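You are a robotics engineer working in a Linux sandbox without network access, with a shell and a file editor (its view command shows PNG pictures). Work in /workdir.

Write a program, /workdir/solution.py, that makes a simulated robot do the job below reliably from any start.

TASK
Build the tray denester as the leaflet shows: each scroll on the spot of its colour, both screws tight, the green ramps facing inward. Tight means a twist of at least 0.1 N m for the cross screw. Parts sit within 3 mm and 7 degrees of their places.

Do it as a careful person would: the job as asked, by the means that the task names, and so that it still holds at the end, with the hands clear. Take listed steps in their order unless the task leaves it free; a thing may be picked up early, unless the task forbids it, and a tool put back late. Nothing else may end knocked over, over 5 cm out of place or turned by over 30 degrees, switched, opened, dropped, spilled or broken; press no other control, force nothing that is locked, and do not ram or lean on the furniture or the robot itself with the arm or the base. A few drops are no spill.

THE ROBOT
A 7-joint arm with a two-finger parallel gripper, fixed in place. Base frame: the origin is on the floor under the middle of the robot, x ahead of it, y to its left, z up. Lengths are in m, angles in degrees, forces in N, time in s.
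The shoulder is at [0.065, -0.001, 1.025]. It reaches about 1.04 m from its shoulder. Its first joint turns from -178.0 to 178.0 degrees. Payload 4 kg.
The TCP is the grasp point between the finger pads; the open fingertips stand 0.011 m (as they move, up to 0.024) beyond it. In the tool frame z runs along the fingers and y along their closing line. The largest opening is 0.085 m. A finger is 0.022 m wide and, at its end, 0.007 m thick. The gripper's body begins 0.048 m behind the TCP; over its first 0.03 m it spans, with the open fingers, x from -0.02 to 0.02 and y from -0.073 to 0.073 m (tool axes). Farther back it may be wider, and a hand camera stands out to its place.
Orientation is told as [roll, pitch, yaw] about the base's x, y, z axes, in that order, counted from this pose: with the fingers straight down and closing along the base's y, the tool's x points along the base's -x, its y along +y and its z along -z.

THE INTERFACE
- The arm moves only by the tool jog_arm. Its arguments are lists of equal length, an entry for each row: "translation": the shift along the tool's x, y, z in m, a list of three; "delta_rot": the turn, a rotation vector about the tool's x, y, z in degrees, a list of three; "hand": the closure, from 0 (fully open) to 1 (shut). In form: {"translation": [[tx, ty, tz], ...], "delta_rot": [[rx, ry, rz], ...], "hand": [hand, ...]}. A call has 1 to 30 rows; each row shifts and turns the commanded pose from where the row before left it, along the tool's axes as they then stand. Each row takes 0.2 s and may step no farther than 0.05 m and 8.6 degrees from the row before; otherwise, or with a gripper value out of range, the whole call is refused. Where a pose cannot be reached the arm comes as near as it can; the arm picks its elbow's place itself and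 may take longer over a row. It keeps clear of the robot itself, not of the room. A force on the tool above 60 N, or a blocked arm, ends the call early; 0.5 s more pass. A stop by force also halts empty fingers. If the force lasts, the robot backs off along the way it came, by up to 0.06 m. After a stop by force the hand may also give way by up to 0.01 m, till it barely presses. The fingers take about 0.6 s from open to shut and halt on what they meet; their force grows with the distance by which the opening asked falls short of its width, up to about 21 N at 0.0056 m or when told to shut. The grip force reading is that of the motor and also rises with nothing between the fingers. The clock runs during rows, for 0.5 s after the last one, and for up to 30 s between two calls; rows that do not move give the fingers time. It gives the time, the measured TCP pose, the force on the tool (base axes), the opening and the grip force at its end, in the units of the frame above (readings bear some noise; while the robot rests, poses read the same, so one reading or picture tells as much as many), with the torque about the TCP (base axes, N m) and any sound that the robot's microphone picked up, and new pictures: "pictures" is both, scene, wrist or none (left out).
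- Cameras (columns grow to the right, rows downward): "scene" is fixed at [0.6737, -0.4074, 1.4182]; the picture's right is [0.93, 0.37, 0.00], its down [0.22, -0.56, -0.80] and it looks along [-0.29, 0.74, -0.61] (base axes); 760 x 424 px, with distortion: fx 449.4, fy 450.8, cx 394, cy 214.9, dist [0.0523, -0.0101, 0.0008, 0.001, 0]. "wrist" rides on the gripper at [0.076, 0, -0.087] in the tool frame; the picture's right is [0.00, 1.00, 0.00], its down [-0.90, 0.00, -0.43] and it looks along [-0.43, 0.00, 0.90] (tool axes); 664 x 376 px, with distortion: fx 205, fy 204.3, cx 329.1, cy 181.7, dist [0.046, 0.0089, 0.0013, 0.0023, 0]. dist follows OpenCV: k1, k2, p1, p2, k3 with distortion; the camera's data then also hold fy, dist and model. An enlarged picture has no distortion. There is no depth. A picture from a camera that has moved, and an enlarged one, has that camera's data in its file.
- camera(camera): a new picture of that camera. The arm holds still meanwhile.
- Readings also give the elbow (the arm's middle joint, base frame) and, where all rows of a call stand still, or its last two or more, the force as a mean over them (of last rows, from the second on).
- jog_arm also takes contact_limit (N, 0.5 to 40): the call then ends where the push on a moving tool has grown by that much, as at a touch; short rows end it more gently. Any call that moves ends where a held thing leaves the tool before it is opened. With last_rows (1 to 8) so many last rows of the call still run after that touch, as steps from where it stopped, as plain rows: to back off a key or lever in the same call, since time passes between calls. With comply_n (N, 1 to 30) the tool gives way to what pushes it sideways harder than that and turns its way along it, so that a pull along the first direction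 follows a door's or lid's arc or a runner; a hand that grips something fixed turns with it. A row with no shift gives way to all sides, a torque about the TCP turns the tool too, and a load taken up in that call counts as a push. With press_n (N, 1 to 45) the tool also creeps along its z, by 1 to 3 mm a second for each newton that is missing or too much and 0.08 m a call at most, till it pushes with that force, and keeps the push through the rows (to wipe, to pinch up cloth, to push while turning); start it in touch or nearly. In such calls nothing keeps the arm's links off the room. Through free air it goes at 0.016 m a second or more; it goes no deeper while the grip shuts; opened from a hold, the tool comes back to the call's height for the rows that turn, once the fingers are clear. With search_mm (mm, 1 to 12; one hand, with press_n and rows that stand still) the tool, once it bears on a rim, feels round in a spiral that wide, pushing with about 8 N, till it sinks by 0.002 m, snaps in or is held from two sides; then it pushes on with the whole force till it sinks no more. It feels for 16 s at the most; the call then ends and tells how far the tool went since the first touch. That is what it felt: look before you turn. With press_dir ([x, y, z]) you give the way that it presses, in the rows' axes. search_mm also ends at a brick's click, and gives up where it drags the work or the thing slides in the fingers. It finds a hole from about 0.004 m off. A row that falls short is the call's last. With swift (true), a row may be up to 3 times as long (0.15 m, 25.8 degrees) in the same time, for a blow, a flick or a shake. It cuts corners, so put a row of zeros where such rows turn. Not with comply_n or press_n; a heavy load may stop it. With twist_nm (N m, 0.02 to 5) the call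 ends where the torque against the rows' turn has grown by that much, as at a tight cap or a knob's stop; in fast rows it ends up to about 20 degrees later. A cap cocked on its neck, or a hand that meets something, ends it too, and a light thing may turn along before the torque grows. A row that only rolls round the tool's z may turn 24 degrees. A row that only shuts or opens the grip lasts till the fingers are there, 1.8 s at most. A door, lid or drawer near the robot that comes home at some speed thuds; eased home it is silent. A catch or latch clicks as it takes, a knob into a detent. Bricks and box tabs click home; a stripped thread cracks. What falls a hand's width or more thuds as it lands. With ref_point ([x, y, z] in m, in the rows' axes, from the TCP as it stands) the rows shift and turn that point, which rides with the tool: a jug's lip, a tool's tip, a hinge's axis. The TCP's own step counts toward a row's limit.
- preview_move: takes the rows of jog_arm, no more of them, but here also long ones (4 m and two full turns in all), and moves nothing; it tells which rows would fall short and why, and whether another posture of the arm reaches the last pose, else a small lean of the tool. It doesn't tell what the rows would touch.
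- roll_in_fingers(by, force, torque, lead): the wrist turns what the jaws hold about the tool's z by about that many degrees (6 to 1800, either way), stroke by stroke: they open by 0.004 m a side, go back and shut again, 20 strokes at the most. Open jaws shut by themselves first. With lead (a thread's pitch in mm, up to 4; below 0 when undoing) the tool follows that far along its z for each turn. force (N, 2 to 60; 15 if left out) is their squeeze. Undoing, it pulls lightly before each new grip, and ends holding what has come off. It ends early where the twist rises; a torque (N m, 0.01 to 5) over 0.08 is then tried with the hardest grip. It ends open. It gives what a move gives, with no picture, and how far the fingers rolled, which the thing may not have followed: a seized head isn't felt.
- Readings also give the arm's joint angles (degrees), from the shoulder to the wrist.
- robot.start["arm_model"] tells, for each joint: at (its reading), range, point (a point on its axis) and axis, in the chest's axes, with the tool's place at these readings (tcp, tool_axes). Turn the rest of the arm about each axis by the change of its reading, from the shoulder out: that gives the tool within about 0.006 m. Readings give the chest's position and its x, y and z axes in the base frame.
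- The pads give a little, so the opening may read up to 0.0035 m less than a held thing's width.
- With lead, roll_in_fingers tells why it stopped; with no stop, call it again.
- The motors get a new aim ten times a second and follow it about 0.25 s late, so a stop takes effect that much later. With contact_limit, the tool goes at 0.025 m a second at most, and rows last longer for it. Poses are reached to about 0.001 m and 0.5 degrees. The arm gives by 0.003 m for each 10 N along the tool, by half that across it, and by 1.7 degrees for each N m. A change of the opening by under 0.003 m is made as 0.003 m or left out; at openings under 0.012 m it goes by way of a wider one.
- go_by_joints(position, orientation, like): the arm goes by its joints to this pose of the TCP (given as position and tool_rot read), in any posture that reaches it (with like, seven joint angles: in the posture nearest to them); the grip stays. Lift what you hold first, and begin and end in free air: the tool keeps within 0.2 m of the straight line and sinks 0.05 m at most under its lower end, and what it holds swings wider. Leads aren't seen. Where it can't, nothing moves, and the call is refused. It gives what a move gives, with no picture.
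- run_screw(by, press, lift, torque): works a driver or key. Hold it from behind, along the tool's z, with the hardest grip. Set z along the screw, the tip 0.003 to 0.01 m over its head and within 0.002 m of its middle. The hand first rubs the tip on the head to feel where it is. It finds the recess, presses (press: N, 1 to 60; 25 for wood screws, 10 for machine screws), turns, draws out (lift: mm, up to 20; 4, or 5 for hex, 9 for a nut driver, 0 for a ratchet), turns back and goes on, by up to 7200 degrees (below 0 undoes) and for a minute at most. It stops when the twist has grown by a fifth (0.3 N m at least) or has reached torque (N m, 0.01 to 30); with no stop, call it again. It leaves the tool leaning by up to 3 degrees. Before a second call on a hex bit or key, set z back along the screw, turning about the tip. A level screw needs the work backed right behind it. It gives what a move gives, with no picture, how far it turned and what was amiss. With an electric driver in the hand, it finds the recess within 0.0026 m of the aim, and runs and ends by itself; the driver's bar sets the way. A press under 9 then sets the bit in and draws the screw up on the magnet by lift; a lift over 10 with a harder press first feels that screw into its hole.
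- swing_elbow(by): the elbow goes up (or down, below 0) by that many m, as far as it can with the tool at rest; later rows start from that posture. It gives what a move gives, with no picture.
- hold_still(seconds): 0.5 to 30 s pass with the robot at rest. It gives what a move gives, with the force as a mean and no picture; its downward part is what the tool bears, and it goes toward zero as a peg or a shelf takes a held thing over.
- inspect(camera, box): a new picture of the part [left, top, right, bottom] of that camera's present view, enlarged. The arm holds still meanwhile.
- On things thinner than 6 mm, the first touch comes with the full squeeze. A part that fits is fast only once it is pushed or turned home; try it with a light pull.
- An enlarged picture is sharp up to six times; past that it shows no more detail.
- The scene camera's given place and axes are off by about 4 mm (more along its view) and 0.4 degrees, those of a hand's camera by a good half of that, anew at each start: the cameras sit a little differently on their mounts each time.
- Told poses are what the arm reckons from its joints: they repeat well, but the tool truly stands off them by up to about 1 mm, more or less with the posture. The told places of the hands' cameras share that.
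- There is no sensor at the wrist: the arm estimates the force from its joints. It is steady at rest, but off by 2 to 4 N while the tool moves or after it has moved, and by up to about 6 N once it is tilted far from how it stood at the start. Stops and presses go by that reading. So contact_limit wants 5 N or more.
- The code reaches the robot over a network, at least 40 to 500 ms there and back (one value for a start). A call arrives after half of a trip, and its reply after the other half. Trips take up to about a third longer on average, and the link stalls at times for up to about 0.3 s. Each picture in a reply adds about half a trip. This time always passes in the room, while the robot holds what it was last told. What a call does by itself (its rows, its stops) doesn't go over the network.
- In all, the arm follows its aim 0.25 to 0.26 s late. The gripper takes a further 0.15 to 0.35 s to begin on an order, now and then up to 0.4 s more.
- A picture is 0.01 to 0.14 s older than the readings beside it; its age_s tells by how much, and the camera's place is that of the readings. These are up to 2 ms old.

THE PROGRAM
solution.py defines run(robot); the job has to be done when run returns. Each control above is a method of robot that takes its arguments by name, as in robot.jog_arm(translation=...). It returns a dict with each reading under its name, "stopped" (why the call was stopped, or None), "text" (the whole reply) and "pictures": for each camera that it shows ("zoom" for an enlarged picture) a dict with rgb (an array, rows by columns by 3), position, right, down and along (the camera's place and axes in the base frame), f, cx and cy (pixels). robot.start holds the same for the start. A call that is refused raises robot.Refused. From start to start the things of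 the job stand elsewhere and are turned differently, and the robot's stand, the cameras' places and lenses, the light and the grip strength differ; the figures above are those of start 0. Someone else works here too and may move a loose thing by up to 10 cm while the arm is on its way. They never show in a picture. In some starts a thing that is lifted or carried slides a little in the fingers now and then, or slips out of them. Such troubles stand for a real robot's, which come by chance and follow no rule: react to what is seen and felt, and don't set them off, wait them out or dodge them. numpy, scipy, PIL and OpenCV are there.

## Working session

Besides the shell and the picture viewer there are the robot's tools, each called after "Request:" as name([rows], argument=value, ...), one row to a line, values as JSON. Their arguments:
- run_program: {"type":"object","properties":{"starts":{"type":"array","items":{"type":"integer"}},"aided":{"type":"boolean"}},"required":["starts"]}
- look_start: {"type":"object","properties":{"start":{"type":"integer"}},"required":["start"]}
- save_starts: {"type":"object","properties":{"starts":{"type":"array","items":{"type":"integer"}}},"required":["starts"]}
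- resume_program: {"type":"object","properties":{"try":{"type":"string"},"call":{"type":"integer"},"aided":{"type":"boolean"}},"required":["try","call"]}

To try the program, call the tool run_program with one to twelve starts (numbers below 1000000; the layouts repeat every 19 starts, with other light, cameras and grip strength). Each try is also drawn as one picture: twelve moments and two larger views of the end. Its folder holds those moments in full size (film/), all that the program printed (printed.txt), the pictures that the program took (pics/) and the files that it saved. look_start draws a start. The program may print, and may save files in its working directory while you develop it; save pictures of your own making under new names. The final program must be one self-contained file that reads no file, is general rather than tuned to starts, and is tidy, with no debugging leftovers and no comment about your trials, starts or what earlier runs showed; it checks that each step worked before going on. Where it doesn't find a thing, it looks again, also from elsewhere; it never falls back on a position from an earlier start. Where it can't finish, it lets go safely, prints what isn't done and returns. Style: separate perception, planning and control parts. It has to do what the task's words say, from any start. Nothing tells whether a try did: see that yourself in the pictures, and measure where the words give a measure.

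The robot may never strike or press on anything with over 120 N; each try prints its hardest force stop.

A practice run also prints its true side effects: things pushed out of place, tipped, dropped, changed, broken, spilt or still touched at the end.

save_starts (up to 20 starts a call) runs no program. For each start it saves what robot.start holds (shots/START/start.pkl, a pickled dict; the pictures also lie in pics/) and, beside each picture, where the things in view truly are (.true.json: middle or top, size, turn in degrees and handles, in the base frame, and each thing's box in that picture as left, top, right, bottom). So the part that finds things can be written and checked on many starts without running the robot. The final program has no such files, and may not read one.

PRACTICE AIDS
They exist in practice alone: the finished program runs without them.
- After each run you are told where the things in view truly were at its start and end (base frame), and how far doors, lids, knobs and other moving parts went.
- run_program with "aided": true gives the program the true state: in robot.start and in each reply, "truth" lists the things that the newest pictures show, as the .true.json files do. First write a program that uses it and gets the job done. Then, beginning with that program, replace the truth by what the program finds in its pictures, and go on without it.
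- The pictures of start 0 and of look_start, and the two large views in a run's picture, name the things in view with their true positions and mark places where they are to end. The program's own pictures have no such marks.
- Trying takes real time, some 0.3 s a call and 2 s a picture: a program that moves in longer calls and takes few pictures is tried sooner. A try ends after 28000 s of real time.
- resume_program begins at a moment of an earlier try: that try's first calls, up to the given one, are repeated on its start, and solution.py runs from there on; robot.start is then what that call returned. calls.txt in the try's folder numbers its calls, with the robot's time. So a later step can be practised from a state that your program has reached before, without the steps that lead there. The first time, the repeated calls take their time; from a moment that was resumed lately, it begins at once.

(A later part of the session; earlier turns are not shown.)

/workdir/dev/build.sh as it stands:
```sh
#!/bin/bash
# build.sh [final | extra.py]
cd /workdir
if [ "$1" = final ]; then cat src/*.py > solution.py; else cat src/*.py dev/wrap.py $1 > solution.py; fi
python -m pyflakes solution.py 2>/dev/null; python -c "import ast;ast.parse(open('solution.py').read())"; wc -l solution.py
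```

Request:
run_program(starts=[91,92,93,94,95,96,97,98,99,100,101,102])

```text
start 91: the program ran to its end; ended at 1668 s after 604 calls; force stops 0; side effects: none; picture: runs/037_start91/film.png
truly, at the start (base frame, m): blue scroll middle [0.068, 0.63, 0.784], turned -36.0 degrees; blue scroll middle [0.228, 0.513, 0.784], turned -36.0 degrees; yellow scroll middle [0.121, 0.591, 0.784], turned -36.0 degrees; yellow scroll middle [0.174, 0.552, 0.784], turned -36.0 degrees; guide rod middle [0.11, 0.687, 0.813], turned -36.0 degrees; guide rod middle [0.163, 0.647, 0.813], turned -36.0 degrees; guide rod middle [0.216, 0.608, 0.813], turned -36.0 degrees; guide rod middle [0.269, 0.569, 0.813], turned -36.0 degrees; bearing bar middle [0.567, 0.189, 0.772], turned -53.0 degrees; end guide middle [0.679, 0.156, 0.795], turned -53.0 degrees; bearing bar middle [0.65, 0.079, 0.772], turned -53.0 degrees; end guide middle [0.722, 0.1, 0.795], turned -53.0 degrees; top frame middle [0.338, 0.704, 0.757], turned -43.0 degrees; cross screw middle [0.604, 0.256, 0.771], turned -53.0 degrees; cross screw middle [0.637, 0.212, 0.771], turned -53.0 degrees; parts board middle [0.169, 0.6, 0.75], turned -36.0 degrees
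truly, at the end (base frame, m): blue scroll middle [0.418, 0.419, 0.794], turned -45.0 degrees; blue scroll middle [0.564, 0.452, 0.794], turned -45.0 degrees; yellow scroll middle [0.475, 0.362, 0.794], turned -45.0 degrees; yellow scroll middle [0.509, 0.509, 0.794], turned -45.0 degrees; guide rod middle [0.397, 0.453, 0.841], turned -45.0 degrees; guide rod middle [0.51, 0.34, 0.841], turned -45.0 degrees; guide rod middle [0.473, 0.53, 0.841], turned -45.0 degrees; guide rod middle [0.586, 0.417, 0.841], turned -45.0 degrees; bearing bar middle [0.536, 0.481, 0.81], turned 135.0 degrees; end guide middle [0.435, 0.492, 0.805], turned 135.0 degrees; bearing bar middle [0.446, 0.39, 0.81], turned 134.0 degrees; end guide middle [0.548, 0.378, 0.805], turned -45.0 degrees; top frame middle [0.491, 0.435, 0.899], turned -45.0 degrees; cross screw middle [0.537, 0.48, 0.809], turned 90.0 degrees; cross screw middle [0.446, 0.39, 0.809], turned 86.0 degrees; leaflet middle [0.733, 0.523, 0.873], turned -57.0 degrees

start 92: the program ran to its end; ended at 1608 s after 598 calls; force stops 0; side effects: none; picture: runs/037_start92/film.png
truly, at the start (base frame, m): blue scroll middle [0.07, 0.64, 0.784], turned -39.0 degrees; blue scroll middle [0.225, 0.516, 0.784], turned -39.0 degrees; yellow scroll middle [0.122, 0.599, 0.784], turned -39.0 degrees; yellow scroll middle [0.173, 0.557, 0.784], turned -39.0 degrees; guide rod middle [0.114, 0.695, 0.813], turned -39.0 degrees; guide rod middle [0.166, 0.653, 0.813], turned -39.0 degrees; guide rod middle [0.217, 0.612, 0.813], turned -39.0 degrees; guide rod middle [0.268, 0.571, 0.813], turned -39.0 degrees; bearing bar middle [0.532, 0.188, 0.772], turned -49.0 degrees; end guide middle [0.647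, 0.164, 0.795], turned -49.0 degrees; bearing bar middle [0.623, 0.085, 0.772], turned -49.0 degrees; end guide middle [0.693, 0.111, 0.795], turned -49.0 degrees; top frame middle [0.331, 0.761, 0.757], turned -28.0 degrees; cross screw middle [0.564, 0.258, 0.771], turned -49.0 degrees; parts board middle [0.604, 0.16, 0.758], turned -49.0 degrees
truly, at the end (base frame, m): blue scroll middle [0.382, 0.454, 0.794], turned -44.0 degrees; blue scroll middle [0.529, 0.487, 0.794], turned -45.0 degrees; yellow scroll middle [0.439, 0.397, 0.794], turned -45.0 degrees; yellow scroll middle [0.473, 0.544, 0.794], turned -45.0 degrees; guide rod middle [0.361, 0.489, 0.841], turned -44.0 degrees; guide rod middle [0.474, 0.375, 0.841], turned -45.0 degrees; guide rod middle [0.438, 0.565, 0.841], turned -45.0 degrees; guide rod middle [0.551, 0.452, 0.841], turned -45.0 degrees; bearing bar middle [0.502, 0.516, 0.81], turned 134.0 degrees; end guide middle [0.4, 0.526, 0.805], turned 135.0 degrees; bearing bar middle [0.411, 0.425, 0.81], turned 134.0 degrees; end guide middle [0.513, 0.414, 0.805], turned -45.0 degrees; top frame middle [0.456, 0.47, 0.899], turned -45.0 degrees; cross screw middle [0.411, 0.425, 0.809], turned 103.0 degrees; leaflet middle [0.69, 0.613, 0.873], turned -55.0 degrees; parts board middle [0.169, 0.605, 0.75], turned -39.0 degrees
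The top frame: it isn't where it was.

start 93: the program ran to its end; ended at 1567 s after 571 calls; force stops 0; side effects: none; picture: runs/037_start93/film.png
truly, at the start (base frame, m): blue scroll middle [0.083, 0.569, 0.784], turned -44.0 degrees; blue scroll middle [0.227, 0.432, 0.784], turned -44.0 degrees; yellow scroll middle [0.131, 0.523, 0.784], turned -44.0 degrees; yellow scroll middle [0.179, 0.478, 0.784], turned -44.0 degrees; guide rod middle [0.132, 0.619, 0.813], turned -44.0 degrees; guide rod middle [0.179, 0.574, 0.813], turned -44.0 degrees; guide rod middle [0.227, 0.528, 0.813], turned -44.0 degrees; guide rod middle [0.275, 0.483, 0.813], turned -44.0 degrees; bearing bar middle [0.559, 0.077, 0.772], turned -49.0 degrees; end guide middle [0.674, 0.051, 0.795], turned -49.0 degrees; bearing bar middle [0.649, -0.028, 0.772], turned -49.0 degrees; end guide middle [0.719, -0.002, 0.795], turned -49.0 degrees; top frame middle [0.397, 0.665, 0.757], turned -15.0 degrees; cross screw middle [0.592, 0.146, 0.771], turned -49.0 degrees; cross screw middle [0.628, 0.104, 0.771], turned -49.0 degrees; parts board middle [0.179, 0.526, 0.75], turned -44.0 degrees
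truly, at the end (base frame, m): blue scroll middle [0.418, 0.347, 0.794], turned -45.0 degrees; blue scroll middle [0.565, 0.381, 0.794], turned -45.0 degrees; yellow scroll middle [0.475, 0.291, 0.794], turned -45.0 degrees; yellow scroll middle [0.509, 0.438, 0.794], turned -45.0 degrees; guide rod middle [0.397, 0.383, 0.841], turned -45.0 degrees; guide rod middle [0.51, 0.269, 0.841], turned -45.0 degrees; guide rod middle [0.473, 0.459, 0.841], turned -45.0 degrees; guide rod middle [0.586, 0.346, 0.841], turned -45.0 degrees; bearing bar middle [0.537, 0.41, 0.81], turned -46.0 degrees; end guide middle [0.435, 0.421, 0.805], turned 135.0 degrees; bearing bar middle [0.447, 0.319, 0.81], turned -46.0 degrees; end guide middle [0.548, 0.308, 0.805], turned -45.0 degrees; top frame middle [0.491, 0.364, 0.899], turned -45.0 degrees; cross screw middle [0.537, 0.409, 0.809], turned 130.0 degrees; cross screw middle [0.446, 0.319, 0.809], turned 138.0 degrees; leaflet middle [0.764, 0.47, 0.873], turned -47.0 degrees

start 94: the program ran to its end; ended at 1691 s after 589 calls; force stops 0; side effects: none; picture: runs/037_start94/film.png
truly, at the start (base frame, m): blue scroll middle [0.095, 0.636, 0.784], turned -51.0 degrees; blue scroll middle [0.22, 0.483, 0.784], turned -51.0 degrees; yellow scroll middle [0.136, 0.585, 0.784], turned -51.0 degrees; yellow scroll middle [0.178, 0.534, 0.784], turned -51.0 degrees; guide rod middle [0.149, 0.68, 0.813], turned -51.0 degrees; guide rod middle [0.191, 0.629, 0.813], turned -51.0 degrees; guide rod middle [0.232, 0.578, 0.813], turned -51.0 degrees; guide rod middle [0.274, 0.527, 0.813], turned -51.0 degrees; bearing bar middle [0.576, 0.137, 0.772], turned -33.0 degrees; end guide middle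 [0.693, 0.144, 0.795], turned -33.0 degrees; bearing bar middle [0.691, 0.061, 0.772], turned -33.0 degrees; end guide middle [0.751, 0.105, 0.795], turned -33.0 degrees; top frame middle [0.335, 0.728, 0.757], turned -56.0 degrees; cross screw middle [0.634, 0.182, 0.771], turned -33.0 degrees; parts board middle [0.184, 0.581, 0.75], turned -51.0 degrees
truly, at the end (base frame, m): blue scroll middle [0.418, 0.418, 0.794], turned -45.0 degrees; blue scroll middle [0.565, 0.452, 0.794], turned -45.0 degrees; yellow scroll middle [0.474, 0.361, 0.794], turned -44.0 degrees; yellow scroll middle [0.509, 0.509, 0.794], turned -45.0 degrees; guide rod middle [0.397, 0.453, 0.841], turned -45.0 degrees; guide rod middle [0.51, 0.34, 0.841], turned -45.0 degrees; guide rod middle [0.473, 0.53, 0.841], turned -45.0 degrees; guide rod middle [0.586, 0.416, 0.841], turned -45.0 degrees; bearing bar middle [0.537, 0.48, 0.81], turned -46.0 degrees; end guide middle [0.435, 0.492, 0.805], turned 135.0 degrees; bearing bar middle [0.446, 0.389, 0.81], turned 134.0 degrees; end guide middle [0.548, 0.379, 0.805], turned -45.0 degrees; top frame middle [0.491, 0.435, 0.899], turned 135.0 degrees; cross screw middle [0.446, 0.39, 0.809], turned 127.0 degrees; leaflet middle [0.768, 0.534, 0.873], turned -52.0 degrees; parts board middle [0.184, 0.581, 0.75], turned -51.0 degrees
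The driver: it has slid in the fingers.

start 95: the program ran to its end; ended at 1360 s after 579 calls; force stops 0; side effects: none; picture: runs/037_start95/film.png
truly, at the start (base frame, m): blue scroll middle [0.107, 0.606, 0.784], turned -45.0 degrees; blue scroll middle [0.248, 0.467, 0.784], turned -45.0 degrees; yellow scroll middle [0.154, 0.56, 0.784], turned -45.0 degrees; yellow scroll middle [0.201, 0.513, 0.784], turned -45.0 degrees; guide rod middle [0.156, 0.656, 0.813], turned -45.0 degrees; guide rod middle [0.203, 0.61, 0.813], turned -45.0 degrees; guide rod middle [0.25, 0.563, 0.813], turned -45.0 degrees; guide rod middle [0.297, 0.517, 0.813], turned -45.0 degrees; bearing bar middle [0.547, 0.17, 0.772], turned -51.0 degrees; end guide middle [0.66, 0.141, 0.795], turned -51.0 degrees; bearing bar middle [0.634, 0.063, 0.772], turned -51.0 degrees; end guide middle [0.704, 0.087, 0.795], turned -51.0 degrees; top frame middle [0.32, 0.682, 0.757], turned -53.0 degrees; parts board middle [0.202, 0.561, 0.75], turned -45.0 degrees
truly, at the end (base frame, m): blue scroll middle [0.418, 0.419, 0.794], turned -45.0 degrees; blue scroll middle [0.565, 0.452, 0.794], turned -45.0 degrees; yellow scroll middle [0.474, 0.361, 0.794], turned -45.0 degrees; yellow scroll middle [0.509, 0.508, 0.794], turned -45.0 degrees; guide rod middle [0.397, 0.453, 0.841], turned -45.0 degrees; guide rod middle [0.51, 0.34, 0.841], turned -45.0 degrees; guide rod middle [0.473, 0.53, 0.841], turned -45.0 degrees; guide rod middle [0.586, 0.416, 0.841], turned -45.0 degrees; bearing bar middle [0.537, 0.48, 0.81], turned 134.0 degrees; end guide middle [0.435, 0.491, 0.805], turned 134.0 degrees; bearing bar middle [0.446, 0.391, 0.81],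 turned 133.0 degrees; end guide middle [0.548, 0.378, 0.805], turned -45.0 degrees; top frame middle [0.491, 0.435, 0.899], turned -45.0 degrees; cross screw middle [0.537, 0.48, 0.809], turned 79.0 degrees; cross screw middle [0.446, 0.39, 0.809], turned 79.0 degrees; leaflet middle [0.642, 0.652, 0.873], turned -43.0 degrees

start 96: the program ran to its end; ended at 1787 s after 633 calls; force stops 0; side effects: none; picture: runs/037_start96/film.png
truly, at the start (base frame, m): blue scroll middle [0.486, 0.501, 0.784], turned -86.0 degrees; blue scroll middle [0.499, 0.303, 0.784], turned -86.0 degrees; yellow scroll middle [0.49, 0.435, 0.784], turned -86.0 degrees; yellow scroll middle [0.495, 0.369, 0.784], turned -86.0 degrees; guide rod middle [0.556, 0.506, 0.813], turned -86.0 degrees; guide rod middle [0.56, 0.44, 0.813], turned -86.0 degrees; guide rod middle [0.564, 0.374, 0.813], turned -86.0 degrees; guide rod middle [0.569, 0.308, 0.813], turned -86.0 degrees; bearing bar middle [0.523, -0.224, 0.772], turned -87.0 degrees; end guide middle [0.597, -0.315, 0.795], turned -87.0 degrees; bearing bar middle [0.529, -0.362, 0.772], turned -87.0 degrees; end guide middle [0.601, -0.385, 0.795], turned -87.0 degrees; top frame middle [0.753, 0.37, 0.757], turned -105.0 degrees; cross screw middle [0.591, -0.19, 0.771], turned -87.0 degrees; cross screw middle [0.594, -0.245, 0.771], turned -87.0 degrees
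truly, at the end (base frame, m): blue scroll middle [0.592, 0.1, 0.794], turned -90.0 degrees; blue scroll middle [0.719, 0.02, 0.794], turned -88.0 degrees; yellow scroll middle [0.591, 0.02, 0.794], turned -92.0 degrees; yellow scroll middle [0.719, 0.1, 0.794], turned -90.0 degrees; guide rod middle [0.601, 0.14, 0.841], turned -90.0 degrees; guide rod middle [0.601, -0.02, 0.841], turned -97.0 degrees; guide rod middle [0.709, 0.14, 0.841], turned -94.0 degrees; guide rod middle [0.709, -0.02, 0.841], turned -90.0 degrees; bearing bar middle [0.719, 0.06, 0.81], turned 90.0 degrees; end guide middle [0.655, 0.14, 0.805], turned 90.0 degrees; bearing bar middle [0.592, 0.06, 0.81], turned 89.0 degrees; end guide middle [0.655, -0.02, 0.805], turned -90.0 degrees; top frame middle [0.655, 0.06, 0.899], turned -90.0 degrees; cross screw middle [0.719, 0.06, 0.809], turned 36.0 degrees; cross screw middle [0.591, 0.06, 0.809], turned 88.0 degrees; leaflet middle [0.918, 0.009, 0.873], turned -90.0 degrees
The yellow scroll: it isn't where it was.

start 97: the program ran to its end; ended at 1392 s after 553 calls; force stops 0; side effects: none; picture: runs/037_start97/film.png
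truly, at the start (base frame, m): blue scroll middle [0.027, 0.59, 0.784], turned -44.0 degrees; blue scroll middle [0.169, 0.452, 0.784], turned -44.0 degrees; yellow scroll middle [0.074, 0.544, 0.784], turned -44.0 degrees; yellow scroll middle [0.121, 0.498, 0.784], turned -44.0 degrees; guide rod middle [0.075, 0.64, 0.813], turned -44.0 degrees; guide rod middle [0.123, 0.594, 0.813], turned -44.0 degrees; guide rod middle [0.17, 0.548, 0.813], turned -44.0 degrees; guide rod middle [0.217, 0.502, 0.813], turned -44.0 degrees; bearing bar middle [0.496, 0.123, 0.772], turned -44.0 degrees; end guide middle [0.612, 0.108, 0.795], turned -44.0 degrees; bearing bar middle [0.594, 0.027, 0.772], turned -44.0 degrees; end guide middle [0.662, 0.059, 0.795], turned -44.0 degrees; top frame middle [0.317, 0.626, 0.757], turned -50.0 degrees; parts board middle [0.122, 0.546, 0.75], turned -44.0 degrees
truly, at the end (base frame, m): blue scroll middle [0.383, 0.383, 0.794], turned -45.0 degrees; blue scroll middle [0.53, 0.416, 0.794], turned -45.0 degrees; yellow scroll middle [0.439, 0.326, 0.794], turned -45.0 degrees; yellow scroll middle [0.474, 0.473, 0.794], turned -45.0 degrees; guide rod middle [0.361, 0.418, 0.841], turned -45.0 degrees; guide rod middle [0.474, 0.305, 0.841], turned -45.0 degrees; guide rod middle [0.438, 0.494, 0.841], turned -45.0 degrees; guide rod middle [0.551, 0.381, 0.841], turned -45.0 degrees; bearing bar middle [0.502, 0.445, 0.81], turned 134.0 degrees; end guide middle [0.4, 0.456, 0.805], turned 135.0 degrees; bearing bar middle [0.411, 0.355, 0.81], turned 134.0 degrees; end guide middle [0.513, 0.343, 0.805], turned -45.0 degrees; top frame middle [0.456, 0.399, 0.899], turned 135.0 degrees; cross screw middle [0.411, 0.354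, 0.809], turned 131.0 degrees; leaflet middle [0.629, 0.639, 0.873], turned -53.0 degrees; hoop rest middle [0.317, 0.626, 0.746], turned -50.0 degrees

start 98: the program ran to its end; ended at 1319 s after 564 calls; force stops 0; side effects: none; picture: runs/037_start98/film.png
truly, at the start (base frame, m): blue scroll middle [0.047, 0.47, 0.784], turned -53.0 degrees; blue scroll middle [0.166, 0.312, 0.784], turned -53.0 degrees; yellow scroll middle [0.086, 0.417, 0.784], turned -53.0 degrees; yellow scroll middle [0.126, 0.365, 0.784], turned -53.0 degrees; guide rod middle [0.102, 0.512, 0.813], turned -53.0 degrees; guide rod middle [0.142, 0.46, 0.813], turned -53.0 degrees; guide rod middle [0.182, 0.407, 0.813], turned -53.0 degrees; guide rod middle [0.222, 0.354, 0.813], turned -53.0 degrees; bearing bar middle [0.486, 0.045, 0.772], turned -56.0 degrees; end guide middle [0.596, 0.006, 0.795], turned -56.0 degrees; bearing bar middle [0.563, -0.07, 0.772], turned -56.0 degrees; end guide middle [0.635, -0.052, 0.795], turned -56.0 degrees; top frame middle [0.265, 0.581, 0.757], turned -17.0 degrees; cross screw middle [0.527, 0.11, 0.771], turned -56.0 degrees; cross screw middle [0.557, 0.064, 0.771], turned -56.0 degrees; parts board middle [0.134, 0.412, 0.75], turned -53.0 degrees
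truly, at the end (base frame, m): blue scroll middle [0.347, 0.276, 0.794], turned -45.0 degrees; blue scroll middle [0.494, 0.31, 0.794], turned -45.0 degrees; yellow scroll middle [0.404, 0.22, 0.794], turned -44.0 degrees; yellow scroll middle [0.438, 0.367, 0.794], turned -45.0 degrees; guide rod middle [0.326, 0.312, 0.841], turned -44.0 degrees; guide rod middle [0.439, 0.199, 0.841], turned -45.0 degrees; guide rod middle [0.402, 0.388, 0.841], turned -45.0 degrees; guide rod middle [0.515, 0.275, 0.841], turned -45.0 degrees; bearing bar middle [0.466, 0.338, 0.81], turned -46.0 degrees; end guide middle [0.365, 0.35, 0.805], turned 135.0 degrees; bearing bar middle [0.376, 0.248, 0.81], turned -46.0 degrees; end guide middle [0.477, 0.237, 0.805], turned -45.0 degrees; top frame middle [0.421, 0.293, 0.899], turned -45.0 degrees; cross screw middle [0.466, 0.339, 0.809], turned 91.0 degrees; cross screw middle [0.375, 0.248, 0.809], turned 133.0 degrees; leaflet middle [0.63, 0.367, 0.873], turned -44.0 degrees

start 99: the program ran to its end; ended at 1468 s after 559 calls; force stops 0; side effects: none; picture: runs/037_start99/film.png
truly, at the start (base frame, m): blue scroll middle [0.039, 0.559, 0.784], turned -45.0 degrees; blue scroll middle [0.178, 0.418, 0.784], turned -45.0 degrees; yellow scroll middle [0.086, 0.512, 0.784], turned -45.0 degrees; yellow scroll middle [0.132, 0.465, 0.784], turned -45.0 degrees; guide rod middle [0.089, 0.608, 0.813], turned -45.0 degrees; guide rod middle [0.135, 0.561, 0.813], turned -45.0 degrees; guide rod middle [0.182, 0.514, 0.813], turned -45.0 degrees; guide rod middle [0.228, 0.467, 0.813], turned -45.0 degrees; bearing bar middle [0.492, 0.113, 0.772], turned -57.0 degrees; end guide middle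 [0.602, 0.073, 0.795], turned -57.0 degrees; bearing bar middle [0.568, -0.003, 0.772], turned -57.0 degrees; end guide middle [0.641, 0.014, 0.795], turned -57.0 degrees; top frame middle [0.286, 0.59, 0.757], turned -44.0 degrees; cross screw middle [0.534, 0.177, 0.771], turned -57.0 degrees; cross screw middle [0.564, 0.131, 0.771], turned -57.0 degrees; parts board middle [0.134, 0.513, 0.75], turned -45.0 degrees
truly, at the end (base frame, m): blue scroll middle [0.347, 0.348, 0.794], turned -45.0 degrees; blue scroll middle [0.494, 0.381, 0.794], turned -45.0 degrees; yellow scroll middle [0.403, 0.291, 0.794], turned -45.0 degrees; yellow scroll middle [0.438, 0.438, 0.794], turned -45.0 degrees; guide rod middle [0.326, 0.383, 0.841], turned -45.0 degrees; guide rod middle [0.439, 0.269, 0.841], turned -45.0 degrees; guide rod middle [0.402, 0.459, 0.841], turned -48.0 degrees; guide rod middle [0.515, 0.346, 0.841], turned -45.0 degrees; bearing bar middle [0.467, 0.409, 0.81], turned 134.0 degrees; end guide middle [0.364, 0.421, 0.805], turned 135.0 degrees; bearing bar middle [0.375, 0.319, 0.81], turned 134.0 degrees; end guide middle [0.477, 0.308, 0.805], turned -45.0 degrees; top frame middle [0.421, 0.364, 0.899], turned -45.0 degrees; cross screw middle [0.375, 0.319, 0.809], turned 87.0 degrees; hoop rest middle [0.286, 0.59, 0.746], turned -44.0 degrees; leaflet middle [0.656, 0.571, 0.873], turned -31.0 degrees

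start 100: the program ran to its end; ended at 1382 s after 573 calls; force stops 0; side effects: none; picture: runs/037_start100/film.png
truly, at the start (base frame, m): blue scroll middle [0.071, 0.495, 0.784], turned -47.0 degrees; blue scroll middle [0.207, 0.35, 0.784], turned -47.0 degrees; yellow scroll middle [0.116, 0.446, 0.784], turned -47.0 degrees; yellow scroll middle [0.161, 0.398, 0.784], turned -47.0 degrees; guide rod middle [0.122, 0.543, 0.813], turned -47.0 degrees; guide rod middle [0.167, 0.495, 0.813], turned -47.0 degrees; guide rod middle [0.212, 0.446, 0.813], turned -47.0 degrees; guide rod middle [0.257, 0.398, 0.813], turned -47.0 degrees; bearing bar middle [0.565, 0.024, 0.772], turned -52.0 degrees; end guide middle [0.678, -0.007, 0.795], turned -52.0 degrees; bearing bar middle [0.65, -0.084, 0.772], turned -52.0 degrees; end guide middle [0.721, -0.062, 0.795], turned -52.0 degrees; top frame middle [0.352, 0.501, 0.757], turned -41.0 degrees; cross screw middle [0.601, 0.092, 0.771], turned -52.0 degrees; cross screw middle [0.635, 0.049, 0.771], turned -52.0 degrees; parts board middle [0.164, 0.446, 0.75], turned -47.0 degrees
truly, at the end (base frame, m): blue scroll middle [0.418, 0.277, 0.794], turned -45.0 degrees; blue scroll middle [0.565, 0.31, 0.794], turned -45.0 degrees; yellow scroll middle [0.474, 0.22, 0.794], turned -45.0 degrees; yellow scroll middle [0.508, 0.367, 0.794], turned -44.0 degrees; guide rod middle [0.397, 0.312, 0.841], turned -45.0 degrees; guide rod middle [0.51, 0.199, 0.841], turned -45.0 degrees; guide rod middle [0.473, 0.388, 0.84], turned -45.0 degrees; guide rod middle [0.586, 0.275, 0.841], turned -45.0 degrees; bearing bar middle [0.537, 0.339, 0.81], turned -46.0 degrees; end guide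 middle [0.435, 0.35, 0.805], turned 135.0 degrees; bearing bar middle [0.446, 0.248, 0.81], turned -46.0 degrees; end guide middle [0.549, 0.237, 0.805], turned -45.0 degrees; top frame middle [0.491, 0.293, 0.899], turned 135.0 degrees; cross screw middle [0.537, 0.339, 0.809], turned 122.0 degrees; cross screw middle [0.446, 0.248, 0.809], turned 137.0 degrees; leaflet middle [0.704, 0.443, 0.873], turned -46.0 degrees

start 101: the program ran to its end; ended at 1882 s after 685 calls; force stops 0; side effects: none; picture: runs/037_start101/film.png
truly, at the start (base frame, m): blue scroll middle [0.022, 0.592, 0.784], turned -44.0 degrees; blue scroll middle [0.165, 0.455, 0.784], turned -44.0 degrees; yellow scroll middle [0.07, 0.547, 0.784], turned -44.0 degrees; yellow scroll middle [0.118, 0.501, 0.784], turned -44.0 degrees; guide rod middle [0.071, 0.643, 0.813], turned -44.0 degrees; guide rod middle [0.119, 0.597, 0.813], turned -44.0 degrees; guide rod middle [0.166, 0.551, 0.813], turned -44.0 degrees; guide rod middle [0.214, 0.506, 0.813], turned -44.0 degrees; bearing bar middle [0.48, 0.193, 0.772], turned -50.0 degrees; end guide middle [0.594, 0.166, 0.795], turned -50.0 degrees; bearing bar middle [0.569, 0.087, 0.772], turned -50.0 degrees; end guide middle [0.64, 0.113, 0.795], turned -50.0 degrees; top frame middle [0.237, 0.701, 0.757], turned -17.0 degrees; cross screw middle [0.514, 0.262, 0.771], turned -50.0 degrees; cross screw middle [0.549, 0.22, 0.771], turned -50.0 degrees; parts board middle [0.118, 0.549, 0.75], turned -44.0 degrees
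truly, at the end (base frame, m): blue scroll middle [0.347, 0.418, 0.794], turned -44.0 degrees; blue scroll middle [0.494, 0.452, 0.794], turned -44.0 degrees; yellow scroll middle [0.404, 0.362, 0.794], turned -45.0 degrees; yellow scroll middle [0.438, 0.508, 0.794], turned -45.0 degrees; guide rod middle [0.326, 0.453, 0.841], turned -45.0 degrees; guide rod middle [0.439, 0.34, 0.841], turned -45.0 degrees; guide rod middle [0.402, 0.53, 0.841], turned -45.0 degrees; guide rod middle [0.516, 0.417, 0.841], turned -45.0 degrees; bearing bar middle [0.466, 0.48, 0.81], turned 134.0 degrees; end guide middle [0.365, 0.492, 0.805], turned 135.0 degrees; bearing bar middle [0.375, 0.39, 0.81], turned 135.0 degrees; end guide middle [0.477, 0.378, 0.805], turned -45.0 degrees; top frame middle [0.421, 0.435, 0.899], turned -45.0 degrees; cross screw middle [0.466, 0.48, 0.809], turned 86.0 degrees; cross screw middle [0.375, 0.39, 0.809], turned 93.0 degrees; cross screwdriver middle [0.647, 0.357, 0.748], turned 122.0 degrees
The yellow scroll: it doesn't go in.
The driver: it has slipped from the fingers.

start 102: the program ran to its end; ended at 1389 s after 552 calls; force stops 0; side effects: none; picture: runs/037_start102/film.png
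truly, at the start (base frame, m): blue scroll middle [0.086, 0.487, 0.784], turned -44.0 degrees; blue scroll middle [0.23, 0.351, 0.784], turned -44.0 degrees; yellow scroll middle [0.134, 0.442, 0.784], turned -44.0 degrees; yellow scroll middle [0.182, 0.396, 0.784], turned -44.0 degrees; guide rod middle [0.135, 0.538, 0.813], turned -44.0 degrees; guide rod middle [0.182, 0.493, 0.813], turned -44.0 degrees; guide rod middle [0.23, 0.447, 0.813], turned -44.0 degrees; guide rod middle [0.278, 0.402, 0.813], turned -44.0 degrees; bearing bar middle [0.561, 0.049, 0.772], turned -50.0 degrees; end guide middle [0.675, 0.023, 0.795], turned -50.0 degrees; bearing bar middle [0.65, -0.056, 0.772], turned -50.0 degrees; end guide middle [0.721, -0.031, 0.795], turned -50.0 degrees; top frame middle [0.299, 0.615, 0.757], turned -27.0 degrees; cross screw middle [0.594, 0.118, 0.771], turned -50.0 degrees; cross screw middle [0.63, 0.076, 0.771], turned -50.0 degrees; parts board middle [0.182, 0.445, 0.75], turned -44.0 degrees
truly, at the end (base frame, m): blue scroll middle [0.382, 0.312, 0.794], turned -45.0 degrees; blue scroll middle [0.529, 0.346, 0.794], turned -45.0 degrees; yellow scroll middle [0.439, 0.255, 0.794], turned -45.0 degrees; yellow scroll middle [0.473, 0.403, 0.794], turned -45.0 degrees; guide rod middle [0.361, 0.347, 0.84], turned -45.0 degrees; guide rod middle [0.474, 0.234, 0.841], turned -45.0 degrees; guide rod middle [0.438, 0.424, 0.841], turned -45.0 degrees; guide rod middle [0.551, 0.31, 0.841], turned -45.0 degrees; bearing bar middle [0.502, 0.374, 0.81], turned -46.0 degrees; end guide middle [0.4, 0.386, 0.805], turned 135.0 degrees; bearing bar middle [0.411, 0.284, 0.81], turned -45.0 degrees; end guide middle [0.513, 0.272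, 0.805], turned -45.0 degrees; top frame middle [0.456, 0.329, 0.899], turned 135.0 degrees; cross screw middle [0.411, 0.284, 0.809], turned 141.0 degrees; leaflet middle [0.706, 0.504, 0.873], turned -30.0 degrees; cross screwdriver middle [0.671, 0.186, 0.755], turned 117.0 degrees
```

View /workdir/runs/037_start101/film.png

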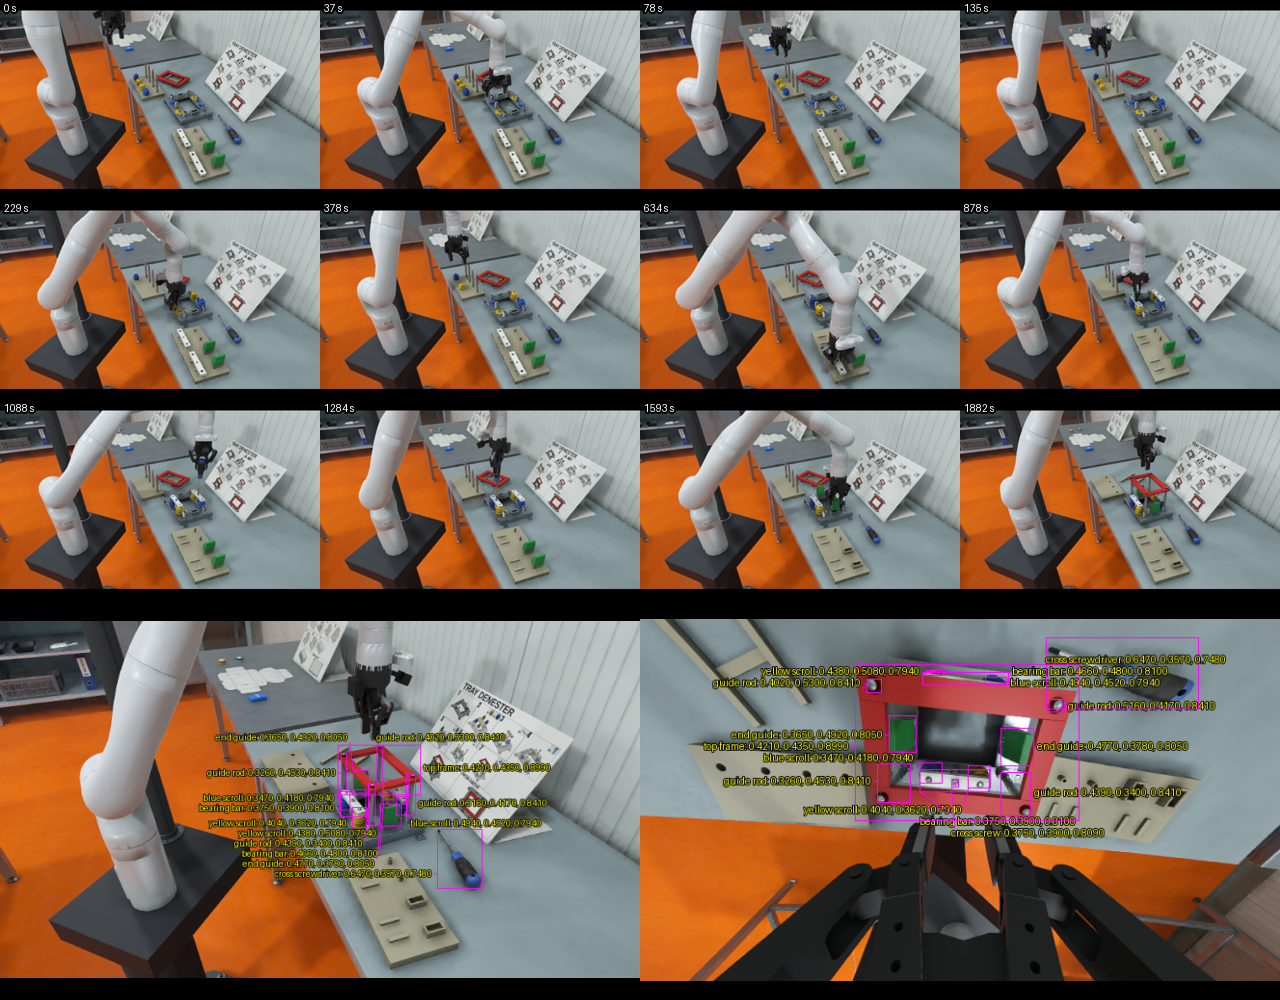

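```bash
cd /workdir && cp solution.py solution_037.py && cp -r src src_037 && ls runs/037_start101 runs/037_start101/film && head -5 runs/037_start101/calls.txt | cut -c1-300 && grep -c . runs/037_start*/printed.txt
```

```text
runs/037_start101:
calls.txt
film
film.png
pics
printed.txt
solution.py

runs/037_start101/film:
00_0s.png
01_37s.png
02_78s.png
03_135s.png
04_229s.png
05_378s.png
06_634s.png
07_878s.png
08_1088s.png
09_1284s.png
10_1593s.png
11_1882s.png
1 0.2 s camera
2 0.7 s camera
3 7.4 s jog_arm
4 7.8 s camera
5 11.9 s jog_arm
runs/037_start100/printed.txt:0
runs/037_start101/printed.txt:2
runs/037_start102/printed.txt:0
runs/037_start91/printed.txt:0
runs/037_start92/printed.txt:1
runs/037_start93/printed.txt:0
runs/037_start94/printed.txt:1
runs/037_start95/printed.txt:0
runs/037_start96/printed.txt:1
runs/037_start97/printed.txt:0
runs/037_start98/printed.txt:0
runs/037_start99/printed.txt:0
```

```bash
cd /workdir && dev/build.sh dev/x_trace.py
```

```text
2445 solution.py
```

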